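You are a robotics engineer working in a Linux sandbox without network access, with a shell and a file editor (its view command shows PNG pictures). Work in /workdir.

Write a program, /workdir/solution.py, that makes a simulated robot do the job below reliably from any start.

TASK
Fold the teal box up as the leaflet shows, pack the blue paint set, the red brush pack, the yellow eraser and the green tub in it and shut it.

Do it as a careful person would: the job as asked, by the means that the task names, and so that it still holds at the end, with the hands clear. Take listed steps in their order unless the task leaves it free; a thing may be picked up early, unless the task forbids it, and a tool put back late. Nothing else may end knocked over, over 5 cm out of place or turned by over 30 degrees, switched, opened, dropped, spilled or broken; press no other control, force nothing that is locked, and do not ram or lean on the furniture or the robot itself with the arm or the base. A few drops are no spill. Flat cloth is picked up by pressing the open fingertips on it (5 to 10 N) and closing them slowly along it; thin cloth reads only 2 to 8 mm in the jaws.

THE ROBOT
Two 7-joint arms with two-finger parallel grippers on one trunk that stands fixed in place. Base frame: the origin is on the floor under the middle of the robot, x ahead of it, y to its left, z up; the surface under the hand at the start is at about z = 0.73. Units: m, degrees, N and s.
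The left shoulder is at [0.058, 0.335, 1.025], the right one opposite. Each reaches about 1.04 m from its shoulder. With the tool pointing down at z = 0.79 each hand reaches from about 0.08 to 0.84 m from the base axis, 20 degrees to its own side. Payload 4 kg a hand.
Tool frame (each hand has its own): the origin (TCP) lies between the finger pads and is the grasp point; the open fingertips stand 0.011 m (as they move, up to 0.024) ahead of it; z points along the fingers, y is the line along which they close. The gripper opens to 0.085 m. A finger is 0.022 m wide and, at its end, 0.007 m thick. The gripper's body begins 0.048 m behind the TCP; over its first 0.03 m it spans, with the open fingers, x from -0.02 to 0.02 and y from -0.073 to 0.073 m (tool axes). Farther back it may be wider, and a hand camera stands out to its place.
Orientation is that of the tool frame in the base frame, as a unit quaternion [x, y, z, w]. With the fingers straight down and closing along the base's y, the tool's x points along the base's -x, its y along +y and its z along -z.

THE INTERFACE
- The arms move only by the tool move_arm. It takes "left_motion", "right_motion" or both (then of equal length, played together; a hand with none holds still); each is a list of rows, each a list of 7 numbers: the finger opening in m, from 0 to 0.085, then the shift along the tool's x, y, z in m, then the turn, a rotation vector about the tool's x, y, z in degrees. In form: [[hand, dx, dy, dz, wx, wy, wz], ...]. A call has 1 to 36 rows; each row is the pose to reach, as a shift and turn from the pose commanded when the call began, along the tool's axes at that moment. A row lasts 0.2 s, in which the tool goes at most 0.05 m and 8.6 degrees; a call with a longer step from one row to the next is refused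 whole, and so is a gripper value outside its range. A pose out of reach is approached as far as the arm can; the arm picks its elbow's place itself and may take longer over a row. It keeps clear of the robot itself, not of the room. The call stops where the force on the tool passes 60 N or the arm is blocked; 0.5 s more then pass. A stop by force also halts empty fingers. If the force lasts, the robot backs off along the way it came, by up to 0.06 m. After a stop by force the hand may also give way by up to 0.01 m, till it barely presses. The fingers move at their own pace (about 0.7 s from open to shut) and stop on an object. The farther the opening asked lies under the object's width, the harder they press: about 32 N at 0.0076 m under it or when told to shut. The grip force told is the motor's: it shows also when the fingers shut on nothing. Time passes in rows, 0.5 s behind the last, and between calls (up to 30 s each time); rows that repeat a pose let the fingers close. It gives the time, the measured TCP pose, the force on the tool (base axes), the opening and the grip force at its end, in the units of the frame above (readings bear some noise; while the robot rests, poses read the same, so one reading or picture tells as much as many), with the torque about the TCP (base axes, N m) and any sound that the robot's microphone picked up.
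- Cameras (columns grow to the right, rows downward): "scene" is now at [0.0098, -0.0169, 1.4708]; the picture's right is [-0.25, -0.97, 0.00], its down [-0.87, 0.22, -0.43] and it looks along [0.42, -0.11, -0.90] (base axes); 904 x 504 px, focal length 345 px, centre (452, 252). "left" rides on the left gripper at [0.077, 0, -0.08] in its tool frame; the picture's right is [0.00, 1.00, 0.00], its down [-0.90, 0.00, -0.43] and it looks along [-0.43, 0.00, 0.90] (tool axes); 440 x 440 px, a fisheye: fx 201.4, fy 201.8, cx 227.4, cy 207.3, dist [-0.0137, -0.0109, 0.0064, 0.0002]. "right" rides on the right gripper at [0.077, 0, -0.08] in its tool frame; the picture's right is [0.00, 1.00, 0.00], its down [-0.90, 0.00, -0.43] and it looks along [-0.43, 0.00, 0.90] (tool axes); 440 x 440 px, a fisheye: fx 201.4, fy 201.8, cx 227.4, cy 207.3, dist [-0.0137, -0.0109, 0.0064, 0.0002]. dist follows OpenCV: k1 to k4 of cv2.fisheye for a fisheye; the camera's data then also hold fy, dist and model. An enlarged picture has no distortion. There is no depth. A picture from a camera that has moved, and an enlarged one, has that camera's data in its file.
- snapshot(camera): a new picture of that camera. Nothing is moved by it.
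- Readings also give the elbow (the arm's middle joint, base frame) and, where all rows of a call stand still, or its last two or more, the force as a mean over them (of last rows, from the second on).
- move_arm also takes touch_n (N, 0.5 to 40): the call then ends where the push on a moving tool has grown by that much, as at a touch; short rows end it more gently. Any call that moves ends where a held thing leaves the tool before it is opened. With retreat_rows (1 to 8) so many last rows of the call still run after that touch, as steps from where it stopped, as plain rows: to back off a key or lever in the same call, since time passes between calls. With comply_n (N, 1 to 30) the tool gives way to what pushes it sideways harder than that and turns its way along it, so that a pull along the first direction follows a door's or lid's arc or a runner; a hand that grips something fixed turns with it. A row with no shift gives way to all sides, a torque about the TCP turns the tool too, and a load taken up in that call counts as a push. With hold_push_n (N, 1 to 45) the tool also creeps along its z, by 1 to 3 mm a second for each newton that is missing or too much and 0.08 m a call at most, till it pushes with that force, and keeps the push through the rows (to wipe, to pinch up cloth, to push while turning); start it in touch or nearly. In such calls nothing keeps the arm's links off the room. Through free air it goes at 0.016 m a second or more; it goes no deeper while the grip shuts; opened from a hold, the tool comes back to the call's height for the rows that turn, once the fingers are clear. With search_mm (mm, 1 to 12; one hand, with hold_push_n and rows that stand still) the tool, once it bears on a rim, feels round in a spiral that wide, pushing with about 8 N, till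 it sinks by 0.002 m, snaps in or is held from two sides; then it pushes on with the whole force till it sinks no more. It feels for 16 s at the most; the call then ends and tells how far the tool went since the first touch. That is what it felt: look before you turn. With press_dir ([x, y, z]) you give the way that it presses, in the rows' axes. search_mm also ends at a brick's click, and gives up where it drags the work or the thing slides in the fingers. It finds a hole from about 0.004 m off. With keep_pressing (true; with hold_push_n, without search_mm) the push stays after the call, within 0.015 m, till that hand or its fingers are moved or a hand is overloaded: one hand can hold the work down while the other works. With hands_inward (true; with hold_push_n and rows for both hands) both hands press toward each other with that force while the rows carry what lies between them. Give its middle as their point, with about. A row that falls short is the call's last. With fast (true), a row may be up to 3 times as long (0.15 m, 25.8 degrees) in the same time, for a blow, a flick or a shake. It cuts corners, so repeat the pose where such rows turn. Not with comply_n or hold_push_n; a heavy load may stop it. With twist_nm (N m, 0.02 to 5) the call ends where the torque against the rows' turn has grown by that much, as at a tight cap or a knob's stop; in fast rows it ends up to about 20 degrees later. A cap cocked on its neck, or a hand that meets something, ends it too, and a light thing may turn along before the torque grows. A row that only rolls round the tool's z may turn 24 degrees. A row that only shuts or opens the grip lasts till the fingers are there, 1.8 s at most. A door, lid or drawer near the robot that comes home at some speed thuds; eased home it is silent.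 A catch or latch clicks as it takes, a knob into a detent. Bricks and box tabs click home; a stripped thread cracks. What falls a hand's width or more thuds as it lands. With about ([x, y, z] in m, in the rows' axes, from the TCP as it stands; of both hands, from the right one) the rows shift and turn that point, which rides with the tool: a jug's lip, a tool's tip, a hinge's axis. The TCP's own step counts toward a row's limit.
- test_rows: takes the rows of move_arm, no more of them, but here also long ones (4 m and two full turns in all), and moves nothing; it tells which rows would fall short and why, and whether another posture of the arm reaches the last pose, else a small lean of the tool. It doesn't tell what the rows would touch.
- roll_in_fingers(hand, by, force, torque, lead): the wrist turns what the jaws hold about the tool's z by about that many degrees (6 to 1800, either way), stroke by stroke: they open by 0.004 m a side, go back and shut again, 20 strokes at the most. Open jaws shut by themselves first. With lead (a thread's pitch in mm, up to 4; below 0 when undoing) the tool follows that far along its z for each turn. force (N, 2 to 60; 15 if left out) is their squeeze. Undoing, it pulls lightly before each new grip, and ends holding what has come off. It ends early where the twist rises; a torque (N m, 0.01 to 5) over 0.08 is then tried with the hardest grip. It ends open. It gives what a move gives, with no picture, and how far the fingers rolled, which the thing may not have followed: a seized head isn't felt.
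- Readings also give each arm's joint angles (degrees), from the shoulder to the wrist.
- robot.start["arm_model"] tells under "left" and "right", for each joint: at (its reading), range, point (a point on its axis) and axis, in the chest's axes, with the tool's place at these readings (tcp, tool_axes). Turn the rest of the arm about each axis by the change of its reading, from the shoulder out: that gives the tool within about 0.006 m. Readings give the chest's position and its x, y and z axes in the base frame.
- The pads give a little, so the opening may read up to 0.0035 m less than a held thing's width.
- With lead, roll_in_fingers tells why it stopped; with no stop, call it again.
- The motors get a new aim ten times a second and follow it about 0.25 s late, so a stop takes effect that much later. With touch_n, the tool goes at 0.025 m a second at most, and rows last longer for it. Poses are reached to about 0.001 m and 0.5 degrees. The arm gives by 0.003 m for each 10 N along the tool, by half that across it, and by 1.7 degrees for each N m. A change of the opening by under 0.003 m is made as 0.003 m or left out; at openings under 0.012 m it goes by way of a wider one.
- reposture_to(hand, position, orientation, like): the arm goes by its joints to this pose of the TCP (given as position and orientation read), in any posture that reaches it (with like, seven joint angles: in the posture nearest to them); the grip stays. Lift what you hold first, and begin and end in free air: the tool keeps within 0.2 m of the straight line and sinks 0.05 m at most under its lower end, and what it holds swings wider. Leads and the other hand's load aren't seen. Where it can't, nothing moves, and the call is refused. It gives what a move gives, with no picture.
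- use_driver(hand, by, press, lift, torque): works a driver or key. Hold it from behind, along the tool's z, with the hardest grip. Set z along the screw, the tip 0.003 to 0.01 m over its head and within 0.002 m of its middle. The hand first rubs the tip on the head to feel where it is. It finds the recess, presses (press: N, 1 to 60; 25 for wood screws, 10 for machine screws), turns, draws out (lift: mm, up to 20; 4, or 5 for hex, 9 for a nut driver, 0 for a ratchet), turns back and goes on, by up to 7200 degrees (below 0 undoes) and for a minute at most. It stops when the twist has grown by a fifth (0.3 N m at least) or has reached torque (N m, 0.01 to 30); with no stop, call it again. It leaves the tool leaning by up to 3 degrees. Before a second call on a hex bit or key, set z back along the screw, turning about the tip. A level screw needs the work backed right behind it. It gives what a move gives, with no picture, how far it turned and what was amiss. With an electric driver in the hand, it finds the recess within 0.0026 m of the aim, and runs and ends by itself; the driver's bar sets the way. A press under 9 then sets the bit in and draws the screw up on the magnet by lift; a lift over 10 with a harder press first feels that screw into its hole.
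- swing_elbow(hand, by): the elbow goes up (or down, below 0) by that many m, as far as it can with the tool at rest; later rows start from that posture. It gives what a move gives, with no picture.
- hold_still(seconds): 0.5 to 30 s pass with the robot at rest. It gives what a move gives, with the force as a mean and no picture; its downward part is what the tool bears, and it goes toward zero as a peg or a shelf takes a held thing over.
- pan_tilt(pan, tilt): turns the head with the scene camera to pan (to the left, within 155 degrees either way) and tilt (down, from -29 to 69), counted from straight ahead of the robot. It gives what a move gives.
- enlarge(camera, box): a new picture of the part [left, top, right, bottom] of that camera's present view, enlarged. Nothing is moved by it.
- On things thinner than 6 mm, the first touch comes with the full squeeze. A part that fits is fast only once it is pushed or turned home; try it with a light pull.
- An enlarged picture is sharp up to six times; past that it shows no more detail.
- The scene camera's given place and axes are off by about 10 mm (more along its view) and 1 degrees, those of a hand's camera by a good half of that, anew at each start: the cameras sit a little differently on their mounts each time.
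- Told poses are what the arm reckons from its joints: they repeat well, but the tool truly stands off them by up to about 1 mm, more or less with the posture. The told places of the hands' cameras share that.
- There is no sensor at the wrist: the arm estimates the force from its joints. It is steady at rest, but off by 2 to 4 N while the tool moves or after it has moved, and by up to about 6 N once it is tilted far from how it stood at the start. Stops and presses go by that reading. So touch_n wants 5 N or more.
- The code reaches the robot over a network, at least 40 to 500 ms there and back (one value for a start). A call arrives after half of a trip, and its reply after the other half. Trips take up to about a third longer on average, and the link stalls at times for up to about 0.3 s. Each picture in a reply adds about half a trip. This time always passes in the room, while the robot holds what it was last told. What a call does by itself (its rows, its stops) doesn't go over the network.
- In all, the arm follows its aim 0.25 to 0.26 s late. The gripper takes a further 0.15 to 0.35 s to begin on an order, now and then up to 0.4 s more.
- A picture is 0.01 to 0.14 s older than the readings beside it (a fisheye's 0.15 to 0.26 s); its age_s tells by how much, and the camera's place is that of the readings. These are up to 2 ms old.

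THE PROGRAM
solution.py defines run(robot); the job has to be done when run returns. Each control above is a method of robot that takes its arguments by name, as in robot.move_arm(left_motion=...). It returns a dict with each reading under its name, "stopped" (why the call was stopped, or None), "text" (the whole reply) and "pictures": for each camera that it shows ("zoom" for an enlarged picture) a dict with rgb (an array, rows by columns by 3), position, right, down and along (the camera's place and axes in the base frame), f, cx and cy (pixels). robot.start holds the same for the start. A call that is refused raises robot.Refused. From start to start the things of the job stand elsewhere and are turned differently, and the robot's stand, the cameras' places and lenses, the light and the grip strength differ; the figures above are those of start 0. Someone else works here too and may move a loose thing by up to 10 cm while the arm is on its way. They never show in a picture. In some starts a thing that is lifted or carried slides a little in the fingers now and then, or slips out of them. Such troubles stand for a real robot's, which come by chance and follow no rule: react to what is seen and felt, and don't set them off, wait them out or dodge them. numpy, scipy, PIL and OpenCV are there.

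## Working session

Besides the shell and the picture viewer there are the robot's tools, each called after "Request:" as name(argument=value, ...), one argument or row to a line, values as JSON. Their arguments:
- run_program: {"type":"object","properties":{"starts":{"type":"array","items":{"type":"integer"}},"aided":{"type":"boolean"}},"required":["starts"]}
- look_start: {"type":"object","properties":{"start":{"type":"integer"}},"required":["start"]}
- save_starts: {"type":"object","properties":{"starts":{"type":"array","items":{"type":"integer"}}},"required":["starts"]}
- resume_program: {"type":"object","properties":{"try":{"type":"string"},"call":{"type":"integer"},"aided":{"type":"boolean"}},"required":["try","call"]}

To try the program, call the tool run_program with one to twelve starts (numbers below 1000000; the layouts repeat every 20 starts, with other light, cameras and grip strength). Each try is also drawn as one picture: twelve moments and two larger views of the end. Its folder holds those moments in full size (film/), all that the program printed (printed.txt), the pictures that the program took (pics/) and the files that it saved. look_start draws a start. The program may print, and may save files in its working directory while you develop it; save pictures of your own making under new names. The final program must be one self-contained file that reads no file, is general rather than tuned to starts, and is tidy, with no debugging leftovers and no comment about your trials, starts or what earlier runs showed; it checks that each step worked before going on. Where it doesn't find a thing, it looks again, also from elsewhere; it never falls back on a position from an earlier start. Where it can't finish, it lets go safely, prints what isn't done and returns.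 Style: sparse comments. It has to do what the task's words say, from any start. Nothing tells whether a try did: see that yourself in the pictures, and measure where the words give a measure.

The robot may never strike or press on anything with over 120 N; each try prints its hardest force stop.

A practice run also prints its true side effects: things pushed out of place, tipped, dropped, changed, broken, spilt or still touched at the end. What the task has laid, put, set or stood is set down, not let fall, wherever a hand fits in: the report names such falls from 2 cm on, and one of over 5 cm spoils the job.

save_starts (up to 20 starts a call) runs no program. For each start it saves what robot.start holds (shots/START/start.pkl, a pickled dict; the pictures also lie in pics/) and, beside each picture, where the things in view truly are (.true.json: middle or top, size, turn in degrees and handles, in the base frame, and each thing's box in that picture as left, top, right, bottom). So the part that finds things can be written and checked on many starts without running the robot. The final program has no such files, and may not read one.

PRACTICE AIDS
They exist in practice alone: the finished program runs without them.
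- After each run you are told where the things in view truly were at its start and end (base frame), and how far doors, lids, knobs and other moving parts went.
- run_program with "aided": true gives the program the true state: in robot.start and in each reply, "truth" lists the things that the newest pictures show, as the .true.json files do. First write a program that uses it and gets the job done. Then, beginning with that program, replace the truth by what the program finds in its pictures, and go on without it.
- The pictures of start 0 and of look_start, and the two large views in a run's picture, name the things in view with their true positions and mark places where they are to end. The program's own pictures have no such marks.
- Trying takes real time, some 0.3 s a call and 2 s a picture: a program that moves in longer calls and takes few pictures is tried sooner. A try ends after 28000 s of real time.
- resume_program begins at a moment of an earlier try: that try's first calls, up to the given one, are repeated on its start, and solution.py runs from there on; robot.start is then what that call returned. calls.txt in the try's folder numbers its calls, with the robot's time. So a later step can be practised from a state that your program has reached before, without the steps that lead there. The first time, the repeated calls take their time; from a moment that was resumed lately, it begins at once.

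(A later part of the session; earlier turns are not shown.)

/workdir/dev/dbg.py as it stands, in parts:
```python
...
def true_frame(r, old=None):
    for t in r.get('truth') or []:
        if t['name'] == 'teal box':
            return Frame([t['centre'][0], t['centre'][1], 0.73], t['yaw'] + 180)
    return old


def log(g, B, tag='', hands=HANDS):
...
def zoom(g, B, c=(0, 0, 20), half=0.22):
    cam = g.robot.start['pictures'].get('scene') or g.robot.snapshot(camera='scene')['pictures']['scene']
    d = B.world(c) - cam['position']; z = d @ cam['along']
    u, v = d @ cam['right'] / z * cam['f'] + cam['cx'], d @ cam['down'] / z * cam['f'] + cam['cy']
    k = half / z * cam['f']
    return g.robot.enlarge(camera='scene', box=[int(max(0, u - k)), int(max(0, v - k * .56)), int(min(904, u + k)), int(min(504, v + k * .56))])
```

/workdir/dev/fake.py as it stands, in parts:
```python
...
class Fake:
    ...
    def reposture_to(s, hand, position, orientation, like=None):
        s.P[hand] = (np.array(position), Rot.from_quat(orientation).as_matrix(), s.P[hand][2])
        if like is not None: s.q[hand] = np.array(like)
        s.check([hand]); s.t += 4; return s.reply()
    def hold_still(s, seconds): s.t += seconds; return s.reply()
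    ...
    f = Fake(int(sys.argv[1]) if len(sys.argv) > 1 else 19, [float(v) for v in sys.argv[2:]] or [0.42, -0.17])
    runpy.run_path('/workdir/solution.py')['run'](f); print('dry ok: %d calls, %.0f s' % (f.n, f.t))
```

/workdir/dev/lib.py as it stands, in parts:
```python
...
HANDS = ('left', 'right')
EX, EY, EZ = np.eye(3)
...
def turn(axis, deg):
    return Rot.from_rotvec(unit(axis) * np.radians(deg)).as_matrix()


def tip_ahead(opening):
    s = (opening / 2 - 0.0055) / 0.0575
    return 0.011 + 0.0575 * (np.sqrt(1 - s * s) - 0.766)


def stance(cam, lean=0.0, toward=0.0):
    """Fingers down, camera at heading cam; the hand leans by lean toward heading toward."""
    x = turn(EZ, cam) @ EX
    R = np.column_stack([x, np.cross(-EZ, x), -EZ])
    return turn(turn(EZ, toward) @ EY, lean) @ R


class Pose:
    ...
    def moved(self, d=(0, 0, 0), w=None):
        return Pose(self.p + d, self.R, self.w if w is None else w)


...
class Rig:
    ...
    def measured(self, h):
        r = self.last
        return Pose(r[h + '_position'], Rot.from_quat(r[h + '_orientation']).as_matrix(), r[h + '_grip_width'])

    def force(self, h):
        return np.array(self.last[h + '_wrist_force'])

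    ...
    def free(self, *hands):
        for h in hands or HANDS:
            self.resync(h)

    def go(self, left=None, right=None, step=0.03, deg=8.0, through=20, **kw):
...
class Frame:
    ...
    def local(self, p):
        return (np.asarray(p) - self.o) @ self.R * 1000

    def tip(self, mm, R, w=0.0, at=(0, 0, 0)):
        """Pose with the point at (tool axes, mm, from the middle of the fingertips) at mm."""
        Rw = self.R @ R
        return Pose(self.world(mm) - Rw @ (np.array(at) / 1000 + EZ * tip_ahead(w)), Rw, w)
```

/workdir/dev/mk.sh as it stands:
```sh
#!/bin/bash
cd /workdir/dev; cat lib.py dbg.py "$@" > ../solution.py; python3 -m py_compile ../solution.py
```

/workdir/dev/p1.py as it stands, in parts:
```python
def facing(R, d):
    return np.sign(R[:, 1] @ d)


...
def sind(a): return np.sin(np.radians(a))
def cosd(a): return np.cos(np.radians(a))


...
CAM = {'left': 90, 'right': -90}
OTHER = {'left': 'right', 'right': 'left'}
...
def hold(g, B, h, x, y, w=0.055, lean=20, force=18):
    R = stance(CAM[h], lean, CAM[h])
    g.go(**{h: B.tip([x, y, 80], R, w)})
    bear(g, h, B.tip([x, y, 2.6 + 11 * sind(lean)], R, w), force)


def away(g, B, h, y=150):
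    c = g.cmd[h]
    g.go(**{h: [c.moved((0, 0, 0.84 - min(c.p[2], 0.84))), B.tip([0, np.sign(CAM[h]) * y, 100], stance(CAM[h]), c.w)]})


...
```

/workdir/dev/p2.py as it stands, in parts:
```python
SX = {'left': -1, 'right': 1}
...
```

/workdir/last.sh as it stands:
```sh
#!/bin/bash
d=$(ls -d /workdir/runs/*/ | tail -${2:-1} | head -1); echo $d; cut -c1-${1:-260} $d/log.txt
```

```bash
cd /workdir && ./last.sh
```

```text
/workdir/runs/031_start1/
taken      t49 | L [-116.8,-0.6,9.8] e[-4.6,-0.7,-2.5] F[-5.1,0.9,-3.9] w31.7 | R [115.7,-0.4,12.6] e[3.4,-0.6,0.4] F[7.4,0.7,-1.0] w31.2 | box [-1, 0, 9] y0 t1 Sn0.4 B-1.1
sq0        t50 | L [-116.8,-1.1,25.2] e[-8.4,-1.2,-2.4] F[-9.9,0.4,-2.7] w32.3 | R [114.6,0.1,25.4] e[6.1,-0.1,0.8] F[10.0,1.6,-0.2] w31.9 | box [-1, 0, 23] y0 t0 Sn0.6 Sf0.8 B-1.7
sq1        t51 | L [-116.5,-1.1,30.1] e[-11.0,-1.2,-3.5] F[-12.5,-0.2,-2.2] w32.8 | R [113.9,-0.5,32.1] e[8.3,-0.7,1.7] F[14.4,1.6,-1.2] w32.8 | box [-1, 0, 26] y0 t0 Sn2.6 Sf2.9 B-1.7
sq2        t53 | L [-114.7,-1.4,31.3] e[-12.1,-1.6,-3.4] F[-14.9,0.5,-2.4] w33.7 | R [113.0,-0.6,32.3] e[10.2,-0.7,2.9] F[17.2,1.8,-0.6] w33.2 | box [-1, -1, 20] y0 t0 Sn10 Sf11 B-1.7
sq3        t54 | L [-110.1,-1.3,31.5] e[-10.6,-1.5,-3.1] F[-13.2,-0.4,-2.6] w33.2 | R [108.0,-1.2,31.5] e[8.4,-1.3,3.3] F[11.9,0.9,2.9] w32.3 | box [2, -1, 7] y0 t4 Sn16 Sf36 F0.3 B0.9
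held       t56 | box [2, -1, 7] y0 t4 Sn16 Sf37 F0.3 B1.0
rest       t57 | box [4, 1, 2] y0 t0 Sn3.6 Sf16
bite       t59 | L [-115.2,-0.5,3.9] e[-4.0,-0.5,-0.3] F[-4.9,0.8,-0.3] w31.2 | R [114.5,-0.1,4.6] e[3.3,-0.1,0.4] F[5.7,-0.1,1.3] w31.2 | box [1, -2, 2] y0 t0 Sn3.6 Sf13
a25        t60 | L [-113.3,-0.3,11.5] e[-5.7,-0.3,-2.9] F[-6.4,0.9,-1.9] w31.9 | R [111.8,-0.7,15.6] e[4.2,-0.7,1.3] F[8.0,1.2,1.1] w31.7 | box [2, -2, 4] y0 t1 Sn6.3 Sf28 B0.3
a40        t62 | L [-108.4,-1.6,22.3] e[-7.9,-1.6,-2.5] F[-11.4,-0.3,-2.3] w32.3 | R [106.6,-1.0,27.7] e[6.1,-1.0,3.0] F[10.0,1.6,3.3] w31.9 | box [6, -3, 6] y0 t3 Sn11 Sf46 B1.0
a55        t63 | L [-94.1,-0.7,31.2] e[-3.7,-0.7,-1.8] F[-4.4,1.3,-0.6] w31.2 | R [92.8,-0.5,33.3] e[2.4,-0.5,0.3] F[5.0,1.3,-0.2] w31.2 | box [20, -2, 11] y0 t6 Sn10 Sf84 F0.3 B1.0
a90        t65 | L [-73.3,-0.5,42.1] e[-5.9,-0.5,-2.8] F[-7.9,1.9,-2.0] w31.9 | R [72.0,-1.1,46.1] e[4.5,-1.2,1.2] F[8.5,2.0,1.1] w31.7 | box [39, -3, 14] y-1 t8 Sn13 Sf138 EFf-2.4 EBf-2.4 F0.5 B0.3
a115       t66 | L [-50.1,0.1,42.0] e[0.7,-0.0,-1.1] F[1.7,0.0,-2.2] w29.9 | R [50.7,-1.1,42.1] e[-0.1,-1.1,-1.0] F[1.0,2.0,0.2] w29.9 | box [61, -5, 2] y-1 t0 Sn3.0 Sf70 EFn1.1 EFf-0.8 EBf-0.8 B-0.5
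a138       t68 | L [-37.3,-0.3,32.4] e[0.6,-0.3,-1.2] F[-0.5,0.4,-0.2] w29.9 | R [37.6,0.0,33.2] e[-0.3,-0.0,-0.4] F[-0.0,1.4,0.6] w29.9 | box [61, -5, 2] y-1 t0 Sn3.0 Sf70 EFn1.1 EFf-0.8 EBf-0.8 B-0.5
a145       t68 | L [-34.9,-0.1,28.9] e[-0.0,-0.1,-0.9] F[1.3,-0.3,0.3] w29.9 | R [34.4,-0.1,29.0] e[-0.5,-0.1,-0.8] F[0.6,2.3,1.2] w29.9 | box [61, -5, 2] y-1 t0 Sn3.0 Sf70 EFn1.1 EFf-0.8 EBf-0.8 B-0.5
held       t74 | box [61, -5, 2] y-1 t0 Sn3.0 Sf70 EFn1.1 EFf-0.8 EBf-0.8 B-0.5 L0.4
held       t78 | box [61, -5, 2] y-1 t0 Sn3.0 Sf70 EFn1.1 EFf-0.8 EBf-0.8 B-0.5 L0.4
held       t83 | box [61, -5, 2] y-1 t0 Sn3.0 Sf70 EFn1.1 EFf-0.8 EBf-0.8 B-0.5 L0.4
rest       t86 | box [61, -5, 2] y-1 t0 Sn3.0 Sf70 EFn1.1 EFf-0.8 EBf-0.8 B-0.5 L0.4
rest       t96 | box [61, -5, 2] y-1 t0 Sn3.0 Sf70 EFn1.1 EFf-0.8 EBf-0.8 B-0.5 L0.4
```

```bash
cd /workdir
cat > dev/p3.py <<'E'


def pad(B, h, hinge, out, cam, w=0.03):
    R0 = stance(cam); sg = facing(R0, out)
    def Q(d, z, lean=-12): return B.tip(hinge + out * d + EZ * z, turn(np.cross(out, EZ), lean) @ R0, w, [0, sg * w * 500, 0])
    return Q


def crack(g, B, h, Q, L, top=40, bite=8):
    g.go(**{h: Q(L + 9, 25)}); g.free(h)
    g.go(**{h: Q(L + 8, -0.5)}, step=0.01)
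    g.go(**{h: Q(L - bite, -0.5)}, step=0.004); log(g, B, 'bite', (h,))
    for a in np.linspace(0, top, 5)[1:]:
        g.go(**{h: Q(L * cosd(a) - bite, L * sind(a))}, step=0.003); log(g, B, 'a%d' % a, (h,))
    g.go(**{h: Q(L + 9, 25)}); g.free(h); log(g, B, 'rest', ())


def raise_(g, B, h, Q, L, a0, top, r, wait=10):
    g.go(**{h: [Q(L + 8, 1), Q(L * cosd(a0) - 5, 1)]}, step=0.006)
    g.go(**{h: [Q(L * cosd(a) - 6, 1 + (L - 4) * (sind(a) - sind(a0))) for a in np.linspace(a0, 60, 5)[1:]]}, step=0.005); log(g, B, 'a60', (h,))
    P = lambda a: Q(r * cosd(a), 1.3 + r * sind(a), -15)
    g.go(**{h: [P(a) for a in np.linspace(80, top, 6)]}, step=0.008); log(g, B, 'top', (h,))
    for k in range(2):
        g.last = g.robot.hold_still(seconds=wait / 2); log(g, B, 'held', ())
    g.go(**{h: [P(a) for a in np.linspace(top, 80, 4)[1:]] + [Q(20, 80)]}, step=0.015); log(g, B, 'rest', ())
E
cat > dev/e9.py <<'E'


def run(robot):
    g = Rig(robot); g.last = robot.hold_still(seconds=0.5); g.free()
    for h, s in SX.items():
        B = true_frame(g.last); sy = np.sign(CAM[h]); o = OTHER[h]
        g.go(**{h: B.tip([s * 130, sy * 35, 80], stance(CAM[h]), .03), o: g.cmd[o].moved((0, 0, 0.06))})
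        hold(g, B, o, -s * 18, -sy * 55, 0.05, force=26); log(g, B, 'hold', (o,))
        Q = pad(B, h, np.array([s * 81.5, sy * 35, 0]), s * EX, CAM[h])
        crack(g, B, h, Q, 51.2)
        raise_(g, B, h, Q, 51.2, 13, 150, 40)
        away(g, B, h); away(g, B, o)
    log(g, B, 'end', ())
E
dev/mk.sh p1.py p2.py p3.py e9.py; python3 dev/fake.py 1 0.45 -0.17 | grep -v reach
```

```text
dry ok: 43 calls, 93 s
```

Request:
resume_program(
  try="028_start1",
  call=8,
  aided=true,
)

```text
start 1: the program ran to its end; ended at 134 s after 45 calls; force stops 0; side effects: none; picture: runs/032_start1/film.png
truly, at the start (base frame, m): teal box middle [0.472, -0.249, 0.731], turned 142.0 degrees; blue paint set middle [0.421, 0.212, 0.752], turned 36.0 degrees; teal box inside top [0.471, -0.251, 0.733], turned 142.0 degrees; red brush pack middle [0.37, 0.283, 0.751], turned 36.0 degrees; yellow eraser middle [0.444, 0.108, 0.751], turned 36.0 degrees; green tub middle [0.512, 0.157, 0.76], turned 36.0 degrees; teal box front wall middle [0.541, -0.161, 0.731], turned to -0.0 degrees (shut 90.0, open 0.0); starter goods board middle [0.428, 0.202, 0.736], turned 36.0 degrees; teal box wall top middle [0.559, -0.138, 0.731], turned to -0.0 degrees (shut 90.0, open 0.0); teal box inner wall middle [0.577, -0.116, 0.731], turned to -0.0 degrees (shut 90.0, open 0.0); teal box right front ear middle [0.457, -0.095, 0.731], turned to -0.0 degrees (shut 90.0, open 0.0); teal box right side middle [0.388, -0.184, 0.731], turned to -0.0 degrees (shut 90.0, open 0.0); teal box left front ear middle [0.626, -0.227, 0.731], turned to -0.0 degrees (shut 90.0, open 0.0); teal box left side middle [0.557, -0.315, 0.731], turned to -0.0 degrees (shut 90.0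, open 0.0); teal box back wall middle [0.403, -0.338, 0.731], turned to -0.0 degrees (shut 90.0, open 0.0); teal box right back ear middle [0.319, -0.272, 0.731], turned to 0.0 degrees (shut 90.0, open 0.0)
truly, at the end (base frame, m): teal box middle [0.449, -0.171, 0.732], turned 178.0 degrees; blue paint set middle [0.421, 0.212, 0.752], turned 36.0 degrees; teal box inside top [0.449, -0.173, 0.733], turned 178.0 degrees; red brush pack middle [0.37, 0.283, 0.751], turned 36.0 degrees; yellow eraser middle [0.444, 0.108, 0.751], turned 36.0 degrees; green tub middle [0.512, 0.157, 0.76], turned 36.0 degrees; teal box wall top middle [0.455, -0.03, 0.732], turned to -0.0 degrees (shut 90.0, open 0.0); teal box inner wall middle [0.456, -0.002, 0.732], turned to -0.0 degrees (shut 90.0, open 0.0); teal box back wall middle [0.445, -0.283, 0.732], turned to -0.0 degrees (shut 90.0, open 0.0); teal box front wall middle [0.454, -0.059, 0.732], turned to 0.0 degrees (shut 90.0, open 0.0); teal box left back ear middle [0.53, -0.286, 0.757], turned to -0.7 degrees (shut 90.0, open 0.0); teal box left front ear middle [0.539, -0.062, 0.757], turned to -0.7 degrees (shut 90.0, open 0.0); teal box lid middle [0.441, -0.39, 0.731], turned to 0.0 degrees (shut 90.0, open 0.0); teal box right front ear middle [0.347, -0.054, 0.732], turned to 0.0 degrees (shut 90.0, open 0.0); teal box right back ear middle [0.338, -0.279, 0.732], turned to 0.2 degrees (shut 90.0, open 0.0); teal box left lid wing middle [0.537, -0.397, 0.732], turned to 0.0 degrees (shut 90.0, open 0.0)
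truly, parts that move: teal box front wall turns from 90 (shut) to 0 (open) degrees: -0 at the start, -0 to -0 on the way, 0 at the end; teal box wall top turns from 90 (shut) to 0 (open) degrees: -0 at the start, -0 to -0 on the way, -0 at the end; teal box inner wall turns from 90 (shut) to 0 (open) degrees: -0 at the start, -0 to -0 on the way, -0 at the end; teal box right front ear turns from 90 (shut) to 0 (open) degrees: -0 at the start, -0 to -0 on the way, 0 at the end; teal box right side turns from 90 (shut) to 0 (open) degrees: -0 at the start, -0 to 6.4 on the way, 0 at the end; teal box left front ear turns from 90 (shut) to 0 (open) degrees: -0 at the start, -10.6 to -0 on the way, -0.7 at the end; teal box left side turns from 90 (shut) to 0 (open) degrees: -0 at the start, -0 to 139.7 on the way, 82.9 at the end; teal box back wall turns from 90 (shut) to 0 (open) degrees: -0 at the start, -0.1 to -0 on the way, -0 at the end
```

```bash
cd /workdir && ./last.sh
```

```text
/workdir/runs/032_start1/
hold       t51 | R [18.5,-55.2,6.0] e[0.5,-0.0,10.1] F[-3.1,0.5,25.3] w52.8 | box [0, 0, 1] y0 t0 Sn0.5
bite       t55 | L [-116.2,33.4,4.1] e[-6.0,-1.6,1.3] F[-9.5,2.2,5.0] w31.7 | box [0, 0, 1] y0 t0 Sn0.4
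a10        t56 | L [-114.2,34.6,9.3] e[-4.8,-0.4,-2.8] F[-6.3,2.0,-4.0] w31.2 | box [1, 0, 1] y0 t0 Sn6.4
a20        t58 | L [-107.6,34.0,20.0] e[-0.7,-0.9,-0.7] F[-0.0,0.1,-2.4] w29.9 | box [2, 0, 1] y-1 t0 
a30        t59 | L [-103.1,33.9,29.0] e[-0.0,-1.1,0.2] F[-0.1,1.3,-1.3] w29.9 | box [2, 0, 1] y-1 t0 
a40        t60 | L [-98.0,34.4,35.8] e[-0.0,-0.6,-0.3] F[0.2,-0.7,-0.9] w29.9 | box [2, 0, 1] y-1 t0 
rest       t61 | box [2, 0, 1] y0 t0 
a60        t66 | L [-86.8,33.9,34.1] e[-0.4,-1.1,-0.2] F[-0.0,1.5,-2.4] w29.9 | box [3, 1, 1] y-1 t0 
top        t69 | L [-32.7,33.8,24.6] e[-0.3,-1.2,-0.5] F[-1.3,1.5,-0.1] w29.9 | box [3, 1, 1] y-1 t0 
held       t75 | box [3, 0, 1] y-1 t0 
held       t80 | box [3, 0, 1] y-1 t0 
rest       t83 | box [3, 0, 1] y-1 t0 
hold       t96 | L [-16.6,53.7,5.8] e[1.6,-1.6,14.5] F[-3.9,7.1,23.9] w53.7 | box [0, 0, 1] y0 t0 
bite       t101 | R [116.3,-36.2,4.0] e[5.9,-1.2,1.3] F[8.8,0.1,1.0] w31.7 | box [0, 0, 1] y0 t0 
a10        t102 | R [114.5,-37.7,11.6] e[4.9,-2.6,-0.5] F[8.4,-1.1,-2.3] w31.7 | box [-1, -1, 1] y0 t0 Sf8.5
a20        t103 | R [107.3,-35.7,19.6] e[0.3,-0.6,-1.0] F[-0.7,0.9,1.9] w29.7 | box [-1, -1, 1] y-1 t0 
a30        t105 | R [103.0,-35.0,27.6] e[-0.2,-0.0,-1.1] F[1.2,-0.1,0.4] w29.7 | box [-1, -1, 1] y-1 t0 
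a40        t106 | R [98.7,-35.0,35.5] e[0.7,0.0,-0.5] F[0.5,0.9,1.0] w29.7 | box [-1, -1, 1] y-1 t0 
rest       t107 | box [-1, -1, 1] y-1 t0 
a60        t112 | R [96.6,-37.2,40.1] e[9.3,-2.2,5.7] F[12.0,-2.3,6.2] w32.3 | box [-3, -2, 1] y-1 t0 Sf46
top        t115 | R [36.5,-34.5,30.5] e[3.7,0.4,5.4] F[4.5,-0.4,10.7] w30.4 | box [-3, -2, 1] y-1 t0 Sf138 EFf-4.6 EBf-4.6
held       t121 | box [-3, -2, 1] y-1 t0 Sf140 EFf-10 EBf-10
held       t126 | box [-3, -2, 1] y-1 t0 Sf140 EFf-11 EBf-11
rest       t129 | box [-2, -2, 1] y-1 t0 Sf83 EFf-0.7 EBf-0.7
end        t134 | box [-3, -2, 2] y-1 t0 EFf-0.7 EBf-0.7
```

```bash
cd /workdir
cat > dev/p1.py <<'E'


def facing(R, d):
    return np.sign(R[:, 1] @ d)


def ang(g, name):
    return ([t['now'] for t in g.last['truth'] if t['name'] == 'teal box ' + name] or [None])[0]


def sind(a): return np.sin(np.radians(a))
def cosd(a): return np.cos(np.radians(a))


LIKE = [0, 40, 0, 90, 0, 60, -100]
CAM = {'left': 90, 'right': -90}
OTHER = {'left': 'right', 'right': 'left'}
SX = {'left': -1, 'right': 1}
SY = {'left': 1, 'right': -1}


def bear(g, h, pose, force):
    """Presses down at pose (which just touches); returns the depth in mm that gives about that force."""
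    g.go(**{h: pose.moved(EZ * 0.007)}); g.free(h)
    f0 = g.force(h)[2]
    g.go(**{h: pose.moved(EZ * -0.008)}, step=0.005)
    give = (g.measured(h).p[2] - g.cmd[h].p[2]) * 1000
    depth = 8 + np.clip((force / max(g.force(h)[2] - f0, 4) - 1) * max(give, 4), -3, 16)
    g.go(**{h: pose.moved(EZ * -depth / 1000)}, step=0.005)
    return depth


def hold(g, B, h, x, y, w=0.05, lean=20, force=18):
    R = stance(CAM[h], lean, CAM[h])
    g.go(**{h: B.tip([x, y, 80], R, w)})
    bear(g, h, B.tip([x, y, 2.6 + 11 * sind(lean)], R, w), force)


def away(g, B, h, y=150):
    c = g.cmd[h]
    g.go(**{h: [c.moved((0, 0, 0.84 - min(c.p[2], 0.84))), B.tip([0, SY[h] * y, 100], stance(CAM[h]), c.w)]}); g.free(h)


def pad(B, hinge, out, cam, w=0.03):
    R0 = stance(cam); sg = facing(R0, out)
    def Q(d, z, lean=-12): return B.tip(hinge + out * d + EZ * z, turn(np.cross(out, EZ), lean) @ R0, w, [0, sg * w * 500, 0])
    return Q


def pad_at(g, B, h, hinge, out):
    m = g.measured(h)
    p = B.local(m.p + m.R @ [0, facing(m.R, B.R @ out) * m.w / 2, tip_ahead(m.w)]) - hinge
    return p @ out, p[2]


def pads(B, X, Y, z, dz=None):
    return {h: pad(B, EY * Y, s * EX, CAM[h])(X, z + (dz[h] if dz else 0)) for h, s in SX.items()}


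def both(g, poses, **kw):
    return g.go(**{h: [p[h] for p in poses] for h in HANDS}, **kw)


def give(g, B):
    e = {h: B.local(g.measured(h).p) - B.local(g.cmd[h].p) for h in HANDS}
    return (e['right'][0] - e['left'][0]) / 2, {h: -e[h][2] for h in HANDS}


def take(g, B, X, Y):
    both(g, [pads(B, X + 9, Y, 25)]); g.free(); both(g, [pads(B, X + 8, Y, -0.5)], step=0.01)
    both(g, [pads(B, X - 5, Y, -0.5), pads(B, X - 6, Y, 9)], step=0.004); log(g, B, 'taken')


def carry(g, B, T, X, Y):
    take(g, B, X, Y)
    dy = (T.yaw - B.yaw + 180) % 360 - 180
    n = int(max(abs(dy) / 3, np.linalg.norm(T.o - B.o) / 0.01)) + 2
    both(g, [pads(Frame(B.o + (T.o - B.o) * t, B.yaw + dy * t), X - 6, Y, 9) for t in np.linspace(0, 1, n)]); log(g, T, 'carried')
    both(g, [pads(T, X - 5, Y, 2), pads(T, X + 9, Y, 2), pads(T, X + 9, Y, 25)], step=0.006); log(g, T, 'set', ())


def buckle(g, B, X0, L, Y, top=33):
    take(g, B, X0 + L, Y)
    z = L * sind(top)
    for X in (X0 + L - 10, X0 + L - 16, X0 + L * cosd(top) - 15):
        e, dz = give(g, B)
        both(g, [pads(B, X, Y, z, dz=dz)], step=0.004); log(g, B, 'sq')
    g.last = g.robot.hold_still(seconds=4); log(g, B, 'held', ())
    both(g, [pads(B, X0 + L + 9, Y, z), pads(B, X0 + L + 9, Y, 15)], step=0.01); g.free(); log(g, B, 'rest', ())


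def fold(g, B, h, hinge, out, cam, L, top, r, wait=10, a0=12):
    Q = pad(B, hinge, out, cam)
    g.go(**{h: Q(L + 9, 30)}); g.go(**{h: [Q(L + 8, 1), Q(L * cosd(a0) - 5, 1)]}, step=0.007)
    g.go(**{h: [Q(L * cosd(a) - 7, 1 + (L - 5) * (sind(a) - sind(a0))) for a in np.linspace(a0, 60, 5)[1:]]}, step=0.005); log(g, B, 'a60', (h,))
    P = lambda a: Q(r * cosd(a), 1.3 + r * sind(a), -15)
    aim = top + 6
    g.go(**{h: [P(a) for a in np.linspace(80, aim, 6)]}, step=0.008)
    for k in range(3):
        d, z = pad_at(g, B, h, hinge, out); a = np.degrees(np.arctan2(z - 1.3, d)) - 2
        log(g, B, 'top%.0f/%.0f' % (a, aim), (h,))
        if a > top - 1.5: break
        aim = min(aim + (top - a) * 2.2, top + 30)
        g.go(**{h: P(aim)}, step=0.005)
    g.last = g.robot.hold_still(seconds=wait); log(g, B, 'held', ())
    g.go(**{h: [P(a) for a in np.linspace(aim, 80, 4)[1:]] + [Q(20, 80)]}, step=0.015); log(g, B, 'rest', ())


def sides(g):
    buckle(g, true_frame(g.last), 81.5, 51.2, 0)
    B = true_frame(g.last)
    both(g, [pads(B, 142, 0, 80)])
    for h, s in SX.items():
        B = true_frame(g.last)
        g.go(**{h: pad(B, EY * SY[h] * 35, s * EX, CAM[h])(142, 80)})
        hold(g, B, OTHER[h], -s * 18, -SY[h] * 55)
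        fold(g, B, h, np.array([s * 81.5, SY[h] * 35, 0]), s * EX, CAM[h], 51.2, 141, 40)
        away(g, B, h); away(g, B, OTHER[h])


def ear(g, B, h, sx, sy, top=150, wait=6, z=14, r=36, lean=0):
    R = stance(CAM[h], lean, 0); c = np.array([sx * 81.5, sy * 83.3, z])
    def Q(a, t=0, up=0):
        u = np.array([-sx * sind(a), sy * cosd(a), 0]); n = np.array([sx * cosd(a), sy * sind(a), 0])
        half = 1.3 + abs(n @ R[:, 0]) * 11 + abs(n @ R[:, 1]) * 10
        return B.tip(c + u * r + n * (half + t) + EZ * up, R, 0)
    g.go(**{h: [Q(-15, 16, 70), Q(-15, 16)]})
    g.go(**{h: [Q(a) for a in np.linspace(-10, top, 11)]}, step=0.015)
    g.last = g.robot.hold_still(seconds=wait); log(g, B, 'ear', ())
    g.go(**{h: [Q(a) for a in np.linspace(top, 65, 5)] + [Q(65, 0, 70)]}, step=0.02); log(g, B, 'rest', ())


def ears(g):
    for h in ('right', 'left'):
        B = true_frame(g.last); sy = SY[h]
        g.go(**{h: g.cmd[h].moved(w=0)})
        hold(g, B, OTHER[h], 0, -sy * (35 if h == 'right' else 52), force=12 if h == 'right' else 25, lean=20 if h == 'right' else 25)
        ear(g, B, h, -1, sy); ear(g, B, h, 1, sy)
        away(g, B, h)
        if h == 'right': away(g, B, 'left')


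def strip(a, b, c, r=50.2):
    p = np.array([86.6, 1.3]); t = 0
    for L, d in ((51.2, a), (6.7, b), (r, c)):
        t += d; p = p + L * np.array([cosd(t), sind(t)])
    return p


def front_up(g):
    h = 'left'; B = true_frame(g.last)
    Q = pad(B, np.zeros(3), EY, 0); L = 108.1
    g.go(left=[Q(204, 100), Q(204, 25)]); g.free(h)
    g.go(left=[Q(203, -0.5), Q(194.7 - 8, -0.5)], step=0.006); log(g, B, 'bite', (h,))
    for a in (8, 16, 24, 32):
        g.go(left=Q(86.6 + L * cosd(a) - 9, L * sind(a)), step=0.005); log(g, B, 'a%d' % a, (h,))
    g.go(left=[Q(204, 60), Q(204, 30)]); g.free(h); log(g, B, 'rest', ())
E
cat > dev/e9.py <<'E'


def run(robot):
    g = Rig(robot); g.last = robot.hold_still(seconds=0.5); g.free()
    sides(g); ears(g); front_up(g); zoom(g, true_frame(g.last), half=0.2)
E
git init -q . 2>/dev/null; mv dev/p2.py dev/p3.py tmp/; dev/mk.sh p1.py e9.py; python3 dev/fake.py 1 0.45 -0.17 | grep -v 'reach right'; rm -rf .git
```

```text
call 21 reach left 0.015 q[8.0, 82.0, -102.0, 85.0, 83.0, 102.0, 173.0] run:342>sides:298>away:221
call 24 reach left 0.002 q[7.0, 86.0, -105.0, 88.0, 88.0, 95.0, 173.0] run:342>sides:296>hold:215
call 37 reach left 0.011 q[10.0, 90.0, -110.0, 86.0, 92.0, 100.0, 173.0] run:342>ears:317>hold:215
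call 38 reach left 0.010 q[9.0, 93.0, -105.0, 87.0, 95.0, 85.0, 173.0] run:342>ears:317>hold:216>bear:204
call 39 reach left 0.008 q[7.0, 93.0, -96.0, 88.0, 95.0, 76.0, 173.0] run:342>ears:317>hold:216>bear:206
call 40 reach left 0.008 q[7.0, 92.0, -92.0, 88.0, 94.0, 72.0, 173.0] run:342>ears:317>hold:216>bear:209
call 50 reach left 0.009 q[7.0, 89.0, -96.0, 88.0, 91.0, 76.0, 173.0] run:342>ears:320>away:221
call 51 reach left 0.010 q[10.0, 88.0, -110.0, 85.0, 90.0, 110.0, 173.0] run:342>ears:316
call 60 reach left 0.048 q[14.0, 87.0, -107.0, 74.0, 92.0, 107.0, 173.0] run:342>ears:318>ear:307
call 61 reach left 0.112 q[13.0, 89.0, -96.0, 63.0, 92.0, 96.0, 173.0] run:342>ears:318>ear:308
call 63 reach left 0.075 q[20.0, 89.0, -97.0, 63.0, 92.0, 96.0, 173.0] run:342>ears:318>ear:310
call 64 reach left 0.051 q[13.0, 87.0, -108.0, 75.0, 92.0, 108.0, 173.0] run:342>ears:319>away:221
call 65 reach left 0.045 q[10.0, 90.0, -114.0, 87.0, 92.0, 113.0, 173.0] run:342>front_up:333
call 66 reach left 0.483 q[-7.0, 94.0, -101.0, 102.0, 92.0, 89.0, 173.0] run:342>front_up:334
call 67 reach left 0.480 q[-5.0, 92.0, -98.0, 101.0, 92.0, 86.0, 173.0] run:342>front_up:336
call 71 reach left 0.479 q[-2.0, 94.0, -110.0, 99.0, 92.0, 99.0, 173.0] run:342>front_up:337
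dry ok: 72 calls, 179 s
```

```bash
cd /workdir && python3 - <<'E'
s=open('dev/fake.py').read()
s=s.replace("    runpy.run_path(","""    if os.environ.get('RES'):
        for h, sg in (('left', 1), ('right', -1)):
            R = np.array([[0, sg, 0], [sg, 0, 0], [0, 0, -1.]])
            r = f.reposture_to(h, [0.45, -0.15 + 0.15 * sg, 0.85], Rot.from_matrix(R).as_quat(), [0, 40, 0, 90, 0, 60, -100])
        r['truth'] = f.start['truth']; r['pictures'] = f.start['pictures']; f.start = r
    runpy.run_path(""")
open('dev/fake.py','w').write(s)
E
RES=1 python3 dev/fake.py 1 0.45 -0.17
```

```text
dry ok: 74 calls, 185 s
```

Request:
resume_program(
  try="028_start1",
  call=8,
  aided=true,
)

```text
start 1: the program ran to its end; ended at 228 s after 79 calls; force stops 0; side effects: starter box is still touched; picture: runs/033_start1/film.png
truly, at the start (base frame, m): teal box middle [0.472, -0.249, 0.731], turned 142.0 degrees; blue paint set middle [0.421, 0.212, 0.752], turned 36.0 degrees; teal box inside top [0.471, -0.251, 0.733], turned 142.0 degrees; red brush pack middle [0.37, 0.283, 0.751], turned 36.0 degrees; yellow eraser middle [0.444, 0.108, 0.751], turned 36.0 degrees; green tub middle [0.512, 0.157, 0.76], turned 36.0 degrees; teal box front wall middle [0.541, -0.161, 0.731], turned to -0.0 degrees (shut 90.0, open 0.0); starter goods board middle [0.428, 0.202, 0.736], turned 36.0 degrees; teal box wall top middle [0.559, -0.138, 0.731], turned to -0.0 degrees (shut 90.0, open 0.0); teal box inner wall middle [0.577, -0.116, 0.731], turned to -0.0 degrees (shut 90.0, open 0.0); teal box right front ear middle [0.457, -0.095, 0.731], turned to -0.0 degrees (shut 90.0, open 0.0); teal box right side middle [0.388, -0.184, 0.731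], turned to -0.0 degrees (shut 90.0, open 0.0); teal box left front ear middle [0.626, -0.227, 0.731], turned to -0.0 degrees (shut 90.0, open 0.0); teal box left side middle [0.557, -0.315, 0.731], turned to -0.0 degrees (shut 90.0, open 0.0); teal box back wall middle [0.403, -0.338, 0.731], turned to -0.0 degrees (shut 90.0, open 0.0); teal box right back ear middle [0.319, -0.272, 0.731], turned to 0.0 degrees (shut 90.0, open 0.0)
truly, at the end (base frame, m): teal box middle [0.453, -0.172, 0.731], turned 179.0 degrees; blue paint set middle [0.421, 0.212, 0.752], turned 36.0 degrees; teal box inside top [0.453, -0.174, 0.733], turned 179.0 degrees; red brush pack middle [0.37, 0.283, 0.751], turned 36.0 degrees; yellow eraser middle [0.444, 0.108, 0.751], turned 36.0 degrees; green tub middle [0.512, 0.157, 0.76], turned 36.0 degrees; teal box back wall middle [0.451, -0.284, 0.731], turned to 0.0 degrees (shut 90.0, open 0.0); teal box inner wall middle [0.455, -0.002, 0.733], turned to -0.8 degrees (shut 90.0, open 0.0); teal box left back ear middle [0.508, -0.261, 0.761], turned to 79.3 degrees (shut 90.0, open 0.0); teal box right back ear middle [0.393, -0.259, 0.761], turned to 79.6 degrees (shut 90.0, open 0.0); teal box wall top middle [0.455, -0.031, 0.733], turned to -1.2 degrees (shut 90.0, open 0.0); teal box front wall middle [0.454, -0.06, 0.732], turned to 2.0 degrees (shut 90.0, open 0.0); teal box left side middle [0.537, -0.173, 0.757], turned to 82.3 degrees (shut 90.0, open 0.0); teal box right side middle [0.367, -0.171, 0.757], turned to 80.4 degrees (shut 90.0, open 0.0); teal box right front ear middle [0.397, -0.085, 0.762], turned to 85.0 degrees (shut 90.0, open 0.0); teal box left front ear middle [0.51, -0.087, 0.761], turned to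 84.9 degrees (shut 90.0, open 0.0)
truly, parts that move: teal box front wall turns from 90 (shut) to 0 (open) degrees: -0 at the start, -0 to 13.1 on the way, 2 at the end; teal box wall top turns from 90 (shut) to 0 (open) degrees: -0 at the start, -1.2 to 11.2 on the way, -1.2 at the end; teal box inner wall turns from 90 (shut) to 0 (open) degrees: -0 at the start, -0.8 to 10.2 on the way, -0.8 at the end; teal box right front ear turns from 90 (shut) to 0 (open) degrees: -0 at the start, -19.6 to 145.5 on the way, 85 at the end; teal box right side turns from 90 (shut) to 0 (open) degrees: -0 at the start, -0 to 143.2 on the way, 80.4 at the end; teal box left front ear turns from 90 (shut) to 0 (open) degrees: -0 at the start, -27.9 to 145.6 on the way, 84.9 at the end; teal box left side turns from 90 (shut) to 0 (open) degrees: -0 at the start, -0 to 146.6 on the way, 82.3 at the end; teal box back wall turns from 90 (shut) to 0 (open) degrees: -0 at the start, -1.7 to -0 on the way, 0 at the end
```

```bash
cd /workdir && ./last.sh
```

```text
/workdir/runs/033_start1/
taken      t50 | L [-116.8,0.3,9.8] e[-4.6,0.2,-2.5] F[-4.7,-0.0,-2.5] w31.7 | R [115.8,-0.4,12.3] e[3.6,-0.4,0.1] F[6.6,1.5,-0.6] w31.2 | box [-1, 0, 9] y0 t1 Sn0.5 B-1.1
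sq         t51 | L [-116.2,-0.6,31.1] e[-7.8,-0.7,-2.5] F[-9.9,-0.6,-2.2] w32.3 | R [115.4,-0.8,32.7] e[7.0,-0.8,1.8] F[11.5,2.1,-0.7] w31.9 | box [0, 0, 29] y0 t0 Sn0.5 Sf0.7 B-1.6
sq         t53 | L [-114.8,-1.3,30.4] e[-12.1,-1.4,-3.4] F[-15.4,1.0,-2.3] w33.7 | R [112.6,-1.7,31.9] e[10.0,-1.7,2.5] F[16.4,0.7,-0.3] w33.2 | box [-1, -1, 18] y0 t0 Sn12 Sf12 B-1.7
sq         t54 | L [-104.7,-1.0,34.4] e[-9.4,-1.1,-0.1] F[-11.7,0.3,3.4] w32.8 | R [105.3,-1.1,33.5] e[9.9,-1.1,4.9] F[14.4,0.3,4.9] w32.8 | box [0, -1, 1] y0 t0 Sn37 Sf35
held       t59 | box [0, -1, 1] y0 t0 Sn38 Sf36
rest       t61 | box [-1, 0, 2] y0 t0 Sn18 Sf16
a60        t75 | L [-89.7,35.2,34.4] e[-4.1,0.2,-0.2] F[-5.2,1.8,-1.4] w31.2 | box [3, 0, 1] y-1 t0 Sn55 Sf16
top138/147 t78 | L [-33.6,33.8,32.9] e[-0.1,-1.0,5.9] F[-1.7,2.0,6.9] w30.8 | box [4, 0, 1] y-1 t0 Sn137 Sf16 EFn-3.5 EBn-3.5
top142/154 t79 | L [-32.3,33.9,30.4] e[-1.0,-1.0,7.3] F[-4.8,3.1,9.4] w31.2 | box [4, 0, 1] y-1 t0 Sn141 Sf16 EFn-11 EBn-11
held       t90 | box [4, 0, 1] y-1 t0 Sn143 Sf16 EFn-20 EBn-20
rest       t92 | box [4, 0, 1] y-1 t0 Sn85 Sf16 EFn-7.3 EBn-7.3 Wf0.3
a60        t111 | R [89.3,-37.6,35.1] e[3.7,-2.6,0.5] F[6.1,-1.4,1.5] w30.8 | box [-1, -1, 1] y-1 t0 Sn85 Sf59 EFn-7.3 EBn-7.3
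top136/147 t114 | R [37.0,-37.2,31.5] e[3.3,-2.1,4.6] F[3.3,0.3,10.4] w30.4 | box [-1, -1, 1] y-1 t0 Sn85 Sf138 EFn-7.3 EFf-4.7 EBn-7.3 EBf-4.7
top141/157 t115 | R [36.5,-37.1,27.3] e[5.9,-2.1,6.6] F[7.6,-3.0,13.5] w31.7 | box [-2, -1, 1] y-1 t0 Sn85 Sf143 EFn-7.3 EFf-16 EBn-7.3 EBf-16
held       t126 | box [-2, -1, 1] y-1 t0 Sn85 Sf147 EFn-7.3 EFf-28 EBn-7.3 EBf-28
rest       t129 | box [-2, -1, 1] y-1 t0 Sn85 Sf87 EFn-7.3 EFf-13 EBn-7.3 EBf-13
ear        t154 | box [4, -1, 1] y1 t0 Sn78 Sf87 EFn-7.3 EFf-13 EBn154 EBf-13
rest       t156 | box [4, -1, 1] y1 t0 Sn78 Sf87 EFn-7.3 EFf-13 EBn91
ear        t169 | box [3, -1, 1] y1 t0 Sn78 Sf85 EFn-7.3 EFf-13 EBn91 EBf141
rest       t171 | box [3, -1, 1] y1 t0 Sn78 Sf84 EFn-7.3 EFf-13 EBn91 EBf82
ear        t196 | box [0, 0, 1] y0 t0 Sn81 Sf84 EFn145 EFf-13 EBn80 EBf79
rest       t198 | box [0, 0, 1] y0 t0 Sn80 Sf84 EFn85 EBn80 EBf79
ear        t211 | box [0, 0, 1] y0 t0 Sn80 Sf82 EFn85 EFf145 EBn80 EBf79
rest       t213 | box [0, 0, 1] y0 t0 Sn80 Sf82 EFn85 EFf85 EBn80 EBf79
bite       t220 | L [-1.4,176.9,4.1] e[-1.4,4.7,1.3] F[-2.0,8.5,4.4] w31.7 | box [0, -1, 1] y0 t0 Sn80 Sf82 EFn85 EFf85 EBn80 EBf79
a8         t222 | L [-1.1,175.4,17.1] e[-1.0,5.2,-1.2] F[0.2,8.5,-1.0] w31.7 | box [0, -1, 1] y0 t0 Sn80 Sf82 EFn85 EFf85 EBn80 EBf79 F3.3 T3.9 I3.6
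a16        t223 | L [-1.0,171.7,31.9] e[-1.0,4.6,-1.1] F[-0.5,6.9,-2.0] w31.2 | box [0, -1, 1] y0 t0 Sn80 Sf82 EFn85 EFf85 EBn80 EBf79 F7.9 T7.8 I7.2
a24        t225 | L [-1.0,165.4,46.0] e[-1.0,3.6,-1.1] F[-0.2,7.3,-1.3] w31.2 | box [0, -1, 1] y0 t0 Sn80 Sf82 EFn85 EFf85 EBn80 EBf79 F13 T11 I10
a32        t226 | L [-0.7,154.3,60.7] e[-0.7,-0.2,0.2] F[1.3,2.3,-2.4] w29.9 | box [1, -1, 1] y0 t0 Sn80 Sf82 EFn85 EFf85 EBn80 EBf79 F2.0 T-1.2 I-0.8
rest       t228 | box [1, -1, 1] y0 t0 Sn80 Sf82 EFn85 EFf85 EBn80 EBf79 F2.0 T-1.2 I-0.8
```

```bash
cd /workdir
grep -n "" runs/033_start1/calls.txt | tail -14 | cut -d: -f2 | tr '\n' ';'; python3 - <<'E'
s=open('/workdir/dev/p1.py').read()
s=s[:s.index('def front_up')]+'''def crack(g, B, h, hinge, out, cam, L, top=45, bite=14):
    Q = pad(B, hinge, out, cam)
    g.go(**{h: Q(L + 9, 25)}); g.free(h)
    g.go(**{h: [Q(L + 8, -0.5), Q(L - 7, -0.5)]}, step=0.006); log(g, B, 'bite', (h,))
    for a in np.linspace(0, top, 5)[1:]:
        g.go(**{h: Q((L - bite) * cosd(a), (L - bite) * sind(a) + 2)}, step=0.003); log(g, B, 'a%d' % a, (h,))
    g.last = g.robot.hold_still(seconds=3); log(g, B, 'held', ())
    g.go(**{h: [Q(L + 9, 35), Q(L + 9, 25)]}, step=0.015); g.free(h); log(g, B, 'rest', ())


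def front_up(g):
    h = 'left'; B = true_frame(g.last)
    crack(g, B, h, EY * 141, EY, 0, 53.7)
    B = true_frame(g.last)
    a0 = np.array([ang(g, k) for k in ('front wall', 'wall top', 'inner wall')])
    Q = pad(B, np.zeros(3), EY, 0)
    e0 = strip(*a0); low = min(e0[1] - 2, 12)
    g.go(left=Q(*(e0 + [6, -low])))
    for us in ((0, 0, 4, 8, 12, 16), (20, 24, 28, 32, 36)):
        g.go(left=[Q(*(strip(*(a0 + np.array([1.7, 1.0, 1.0]) * u)) - [6 * max(0, 1 - u / 20), low])) for u in us], step=0.007); log(g, B, 'arc', (h,))
    g.last = g.robot.hold_still(seconds=4)
    g.go(left=[Q(110, 100), Q(170, 105), Q(190, 130)]); log(g, B, 'rest', ())


def roll_over(g):
    B = true_frame(g.last); L_ = ('left',)
    R0 = stance(0); sg = facing(R0, EY)
    def Q(p, w, lean): return B.tip([0, p[0], p[1]], stance(0, lean, 90), w / 1000, [0, -sg * w / 2, 0])
    def on(F, S, lean, r=43):
        t = F + S; e = 180 - t
        return strip(F, S / 2, S / 2, r) + (1.3 + 6 * max(0, sind(e - lean))) * np.array([sind(t), -cosd(t)])
    g.go(left=[Q([165, 120], 60, 35), Q([160, 90], 60, 35)])
    for F, S, w, lean in ((60, 29, 60, 35), (88, 40, 60, 35), (90, 70, 60, 35), (90, 95, 60, 35), (90, 120, 50, 33), (90, 140, 36, 22), (90, 160, 24, 10), (90, 180, 12, 0)):
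        g.go(left=Q(on(F, S, lean), w, lean), step=0.006, deg=3); log(g, B, 'F%d S%d' % (F, S), L_)
        if S in (95, 140): zoom(g, B, (0, 70, 20), half=0.14)
    for w in (8, 0):
        g.go(left=[B.tip([0, 83.3, 12], R0, w / 1000)] * 4); log(g, B, 'w%d' % w, L_)
    zoom(g, B, (0, 70, 20), half=0.14)
    g.go(left=[B.tip([0, 83.3, 12], R0, .05)] * 4); log(g, B, 'open', L_)
    g.go(left=[B.tip([0, 83.3, 100], R0, .05), B.tip([0, 200, 120], R0, .05)]); log(g, B, 'up', L_)
    zoom(g, B, (0, 70, 20), half=0.14)
'''
open('/workdir/dev/p1.py','w').write(s)
E
cat > dev/e9.py <<'E'


def run(robot):
    g = Rig(robot); g.last = robot.hold_still(seconds=0.5); g.free(); B = true_frame(g.last)
    away(g, B, 'left'); away(g, B, 'right'); B = true_frame(g.last)
    both(g, [pads(B, 105, 0, 80), pads(B, 105, 0, 38)]); both(g, [pads(B, 78, 0, 38)] * 3, step=0.01); log(g, B, 'nudge')
    both(g, [pads(B, 105, 0, 38), pads(B, 105, 0, 90)]); log(g, B, 'rest', ()); B = true_frame(g.last)
    g.go(left=pad(B, np.zeros(3), EY, 0)(204, 100))
    hold(g, B, 'right', 0, -50, force=32, lean=25); log(g, B, 'hold', ('right',))
    front_up(g); roll_over(g)
E
dev/mk.sh p1.py e9.py;  RES=1 python3 dev/fake.py 1 0.45 -0.17
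```

```text
74 200.8 s move_arm;75 204.0 s move_arm;76 210.7 s hold_still;77 213.1 s move_arm;78 214.6 s move_arm;79 218.2 s move_arm;80 220.5 s move_arm;81 221.9 s move_arm;82 223.4 s move_arm;83 224.8 s move_arm;84 226.3 s move_arm;85 227.5 s move_arm;86 227.7 s snapshot;87 227.9 s enlarge;dry ok: 39 calls, 77 s
```

Request:
resume_program(
  try="033_start1",
  call=77,
  aided=true,
)

```text
start 1: the program ran to its end; ended at 291 s after 45 calls; force stops 0; side effects: starter box is still touched; picture: runs/034_start1/film.png
truly, at the start (base frame, m): teal box middle [0.472, -0.249, 0.731], turned 142.0 degrees; blue paint set middle [0.421, 0.212, 0.752], turned 36.0 degrees; teal box inside top [0.471, -0.251, 0.733], turned 142.0 degrees; red brush pack middle [0.37, 0.283, 0.751], turned 36.0 degrees; yellow eraser middle [0.444, 0.108, 0.751], turned 36.0 degrees; green tub middle [0.512, 0.157, 0.76], turned 36.0 degrees; teal box front wall middle [0.541, -0.161, 0.731], turned to -0.0 degrees (shut 90.0, open 0.0); starter goods board middle [0.428, 0.202, 0.736], turned 36.0 degrees; teal box wall top middle [0.559, -0.138, 0.731], turned to -0.0 degrees (shut 90.0, open 0.0); teal box inner wall middle [0.577, -0.116, 0.731], turned to -0.0 degrees (shut 90.0, open 0.0); teal box right front ear middle [0.457, -0.095, 0.731], turned to -0.0 degrees (shut 90.0, open 0.0); teal box right side middle [0.388, -0.184, 0.731], turned to -0.0 degrees (shut 90.0, open 0.0); teal box left front ear middle [0.626, -0.227, 0.731], turned to -0.0 degrees (shut 90.0, open 0.0); teal box left side middle [0.557, -0.315, 0.731], turned to -0.0 degrees (shut 90.0, open 0.0); teal box back wall middle [0.403, -0.338, 0.731], turned to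 -0.0 degrees (shut 90.0, open 0.0); teal box right back ear middle [0.319, -0.272, 0.731], turned to 0.0 degrees (shut 90.0, open 0.0)
truly, at the end (base frame, m): teal box middle [0.454, -0.173, 0.731], turned 179.0 degrees; blue paint set middle [0.421, 0.212, 0.752], turned 36.0 degrees; teal box inside top [0.454, -0.175, 0.733], turned 179.0 degrees; red brush pack middle [0.37, 0.283, 0.751], turned 36.0 degrees; yellow eraser middle [0.443, 0.108, 0.751], turned 36.0 degrees; green tub middle [0.512, 0.157, 0.76], turned 36.0 degrees; teal box back wall middle [0.452, -0.285, 0.731], turned to 0.0 degrees (shut 90.0, open 0.0); teal box left back ear middle [0.508, -0.262, 0.759], turned to 79.1 degrees (shut 90.0, open 0.0); teal box right back ear middle [0.396, -0.261, 0.76], turned to 79.6 degrees (shut 90.0, open 0.0); teal box inner wall middle [0.455, -0.046, 0.801], turned to 30.9 degrees (shut 90.0, open 0.0); teal box left side middle [0.537, -0.174, 0.757], turned to 85.3 degrees (shut 90.0, open 0.0); teal box right side middle [0.369, -0.172, 0.757], turned to 83.6 degrees (shut 90.0, open 0.0); teal box wall top middle [0.455, -0.051, 0.773], turned to 1.4 degrees (shut 90.0, open 0.0); teal box left front ear middle [0.509, -0.088, 0.759], turned to 84.9 degrees (shut 90.0, open 0.0); teal box right front ear middle [0.4, -0.087, 0.76], turned to 85.0 degrees (shut 90.0, open 0.0); teal box front wall middle [0.455, -0.07, 0.751], turned to 49.9 degrees (shut 90.0, open 0.0)
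truly, parts that move: teal box front wall turns from 90 (shut) to 0 (open) degrees: -0 at the start, -0 to 90.5 on the way, 49.9 at the end; teal box wall top turns from 90 (shut) to 0 (open) degrees: -0 at the start, -0.1 to 14.7 on the way, 1.4 at the end; teal box inner wall turns from 90 (shut) to 0 (open) degrees: -0 at the start, -0 to 64.8 on the way, 30.9 at the end; teal box right front ear turns from 90 (shut) to 0 (open) degrees: -0 at the start, -19.6 to 145.5 on the way, 85 at the end; teal box right side turns from 90 (shut) to 0 (open) degrees: -0 at the start, -0 to 143.2 on the way, 83.6 at the end; teal box left front ear turns from 90 (shut) to 0 (open) degrees: -0 at the start, -27.9 to 145.6 on the way, 84.9 at the end; teal box left side turns from 90 (shut) to 0 (open) degrees: -0 at the start, -0 to 146.6 on the way, 85.3 at the end; teal box back wall turns from 90 (shut) to 0 (open) degrees: -0 at the start, -1.7 to 0.1 on the way, 0 at the end
```

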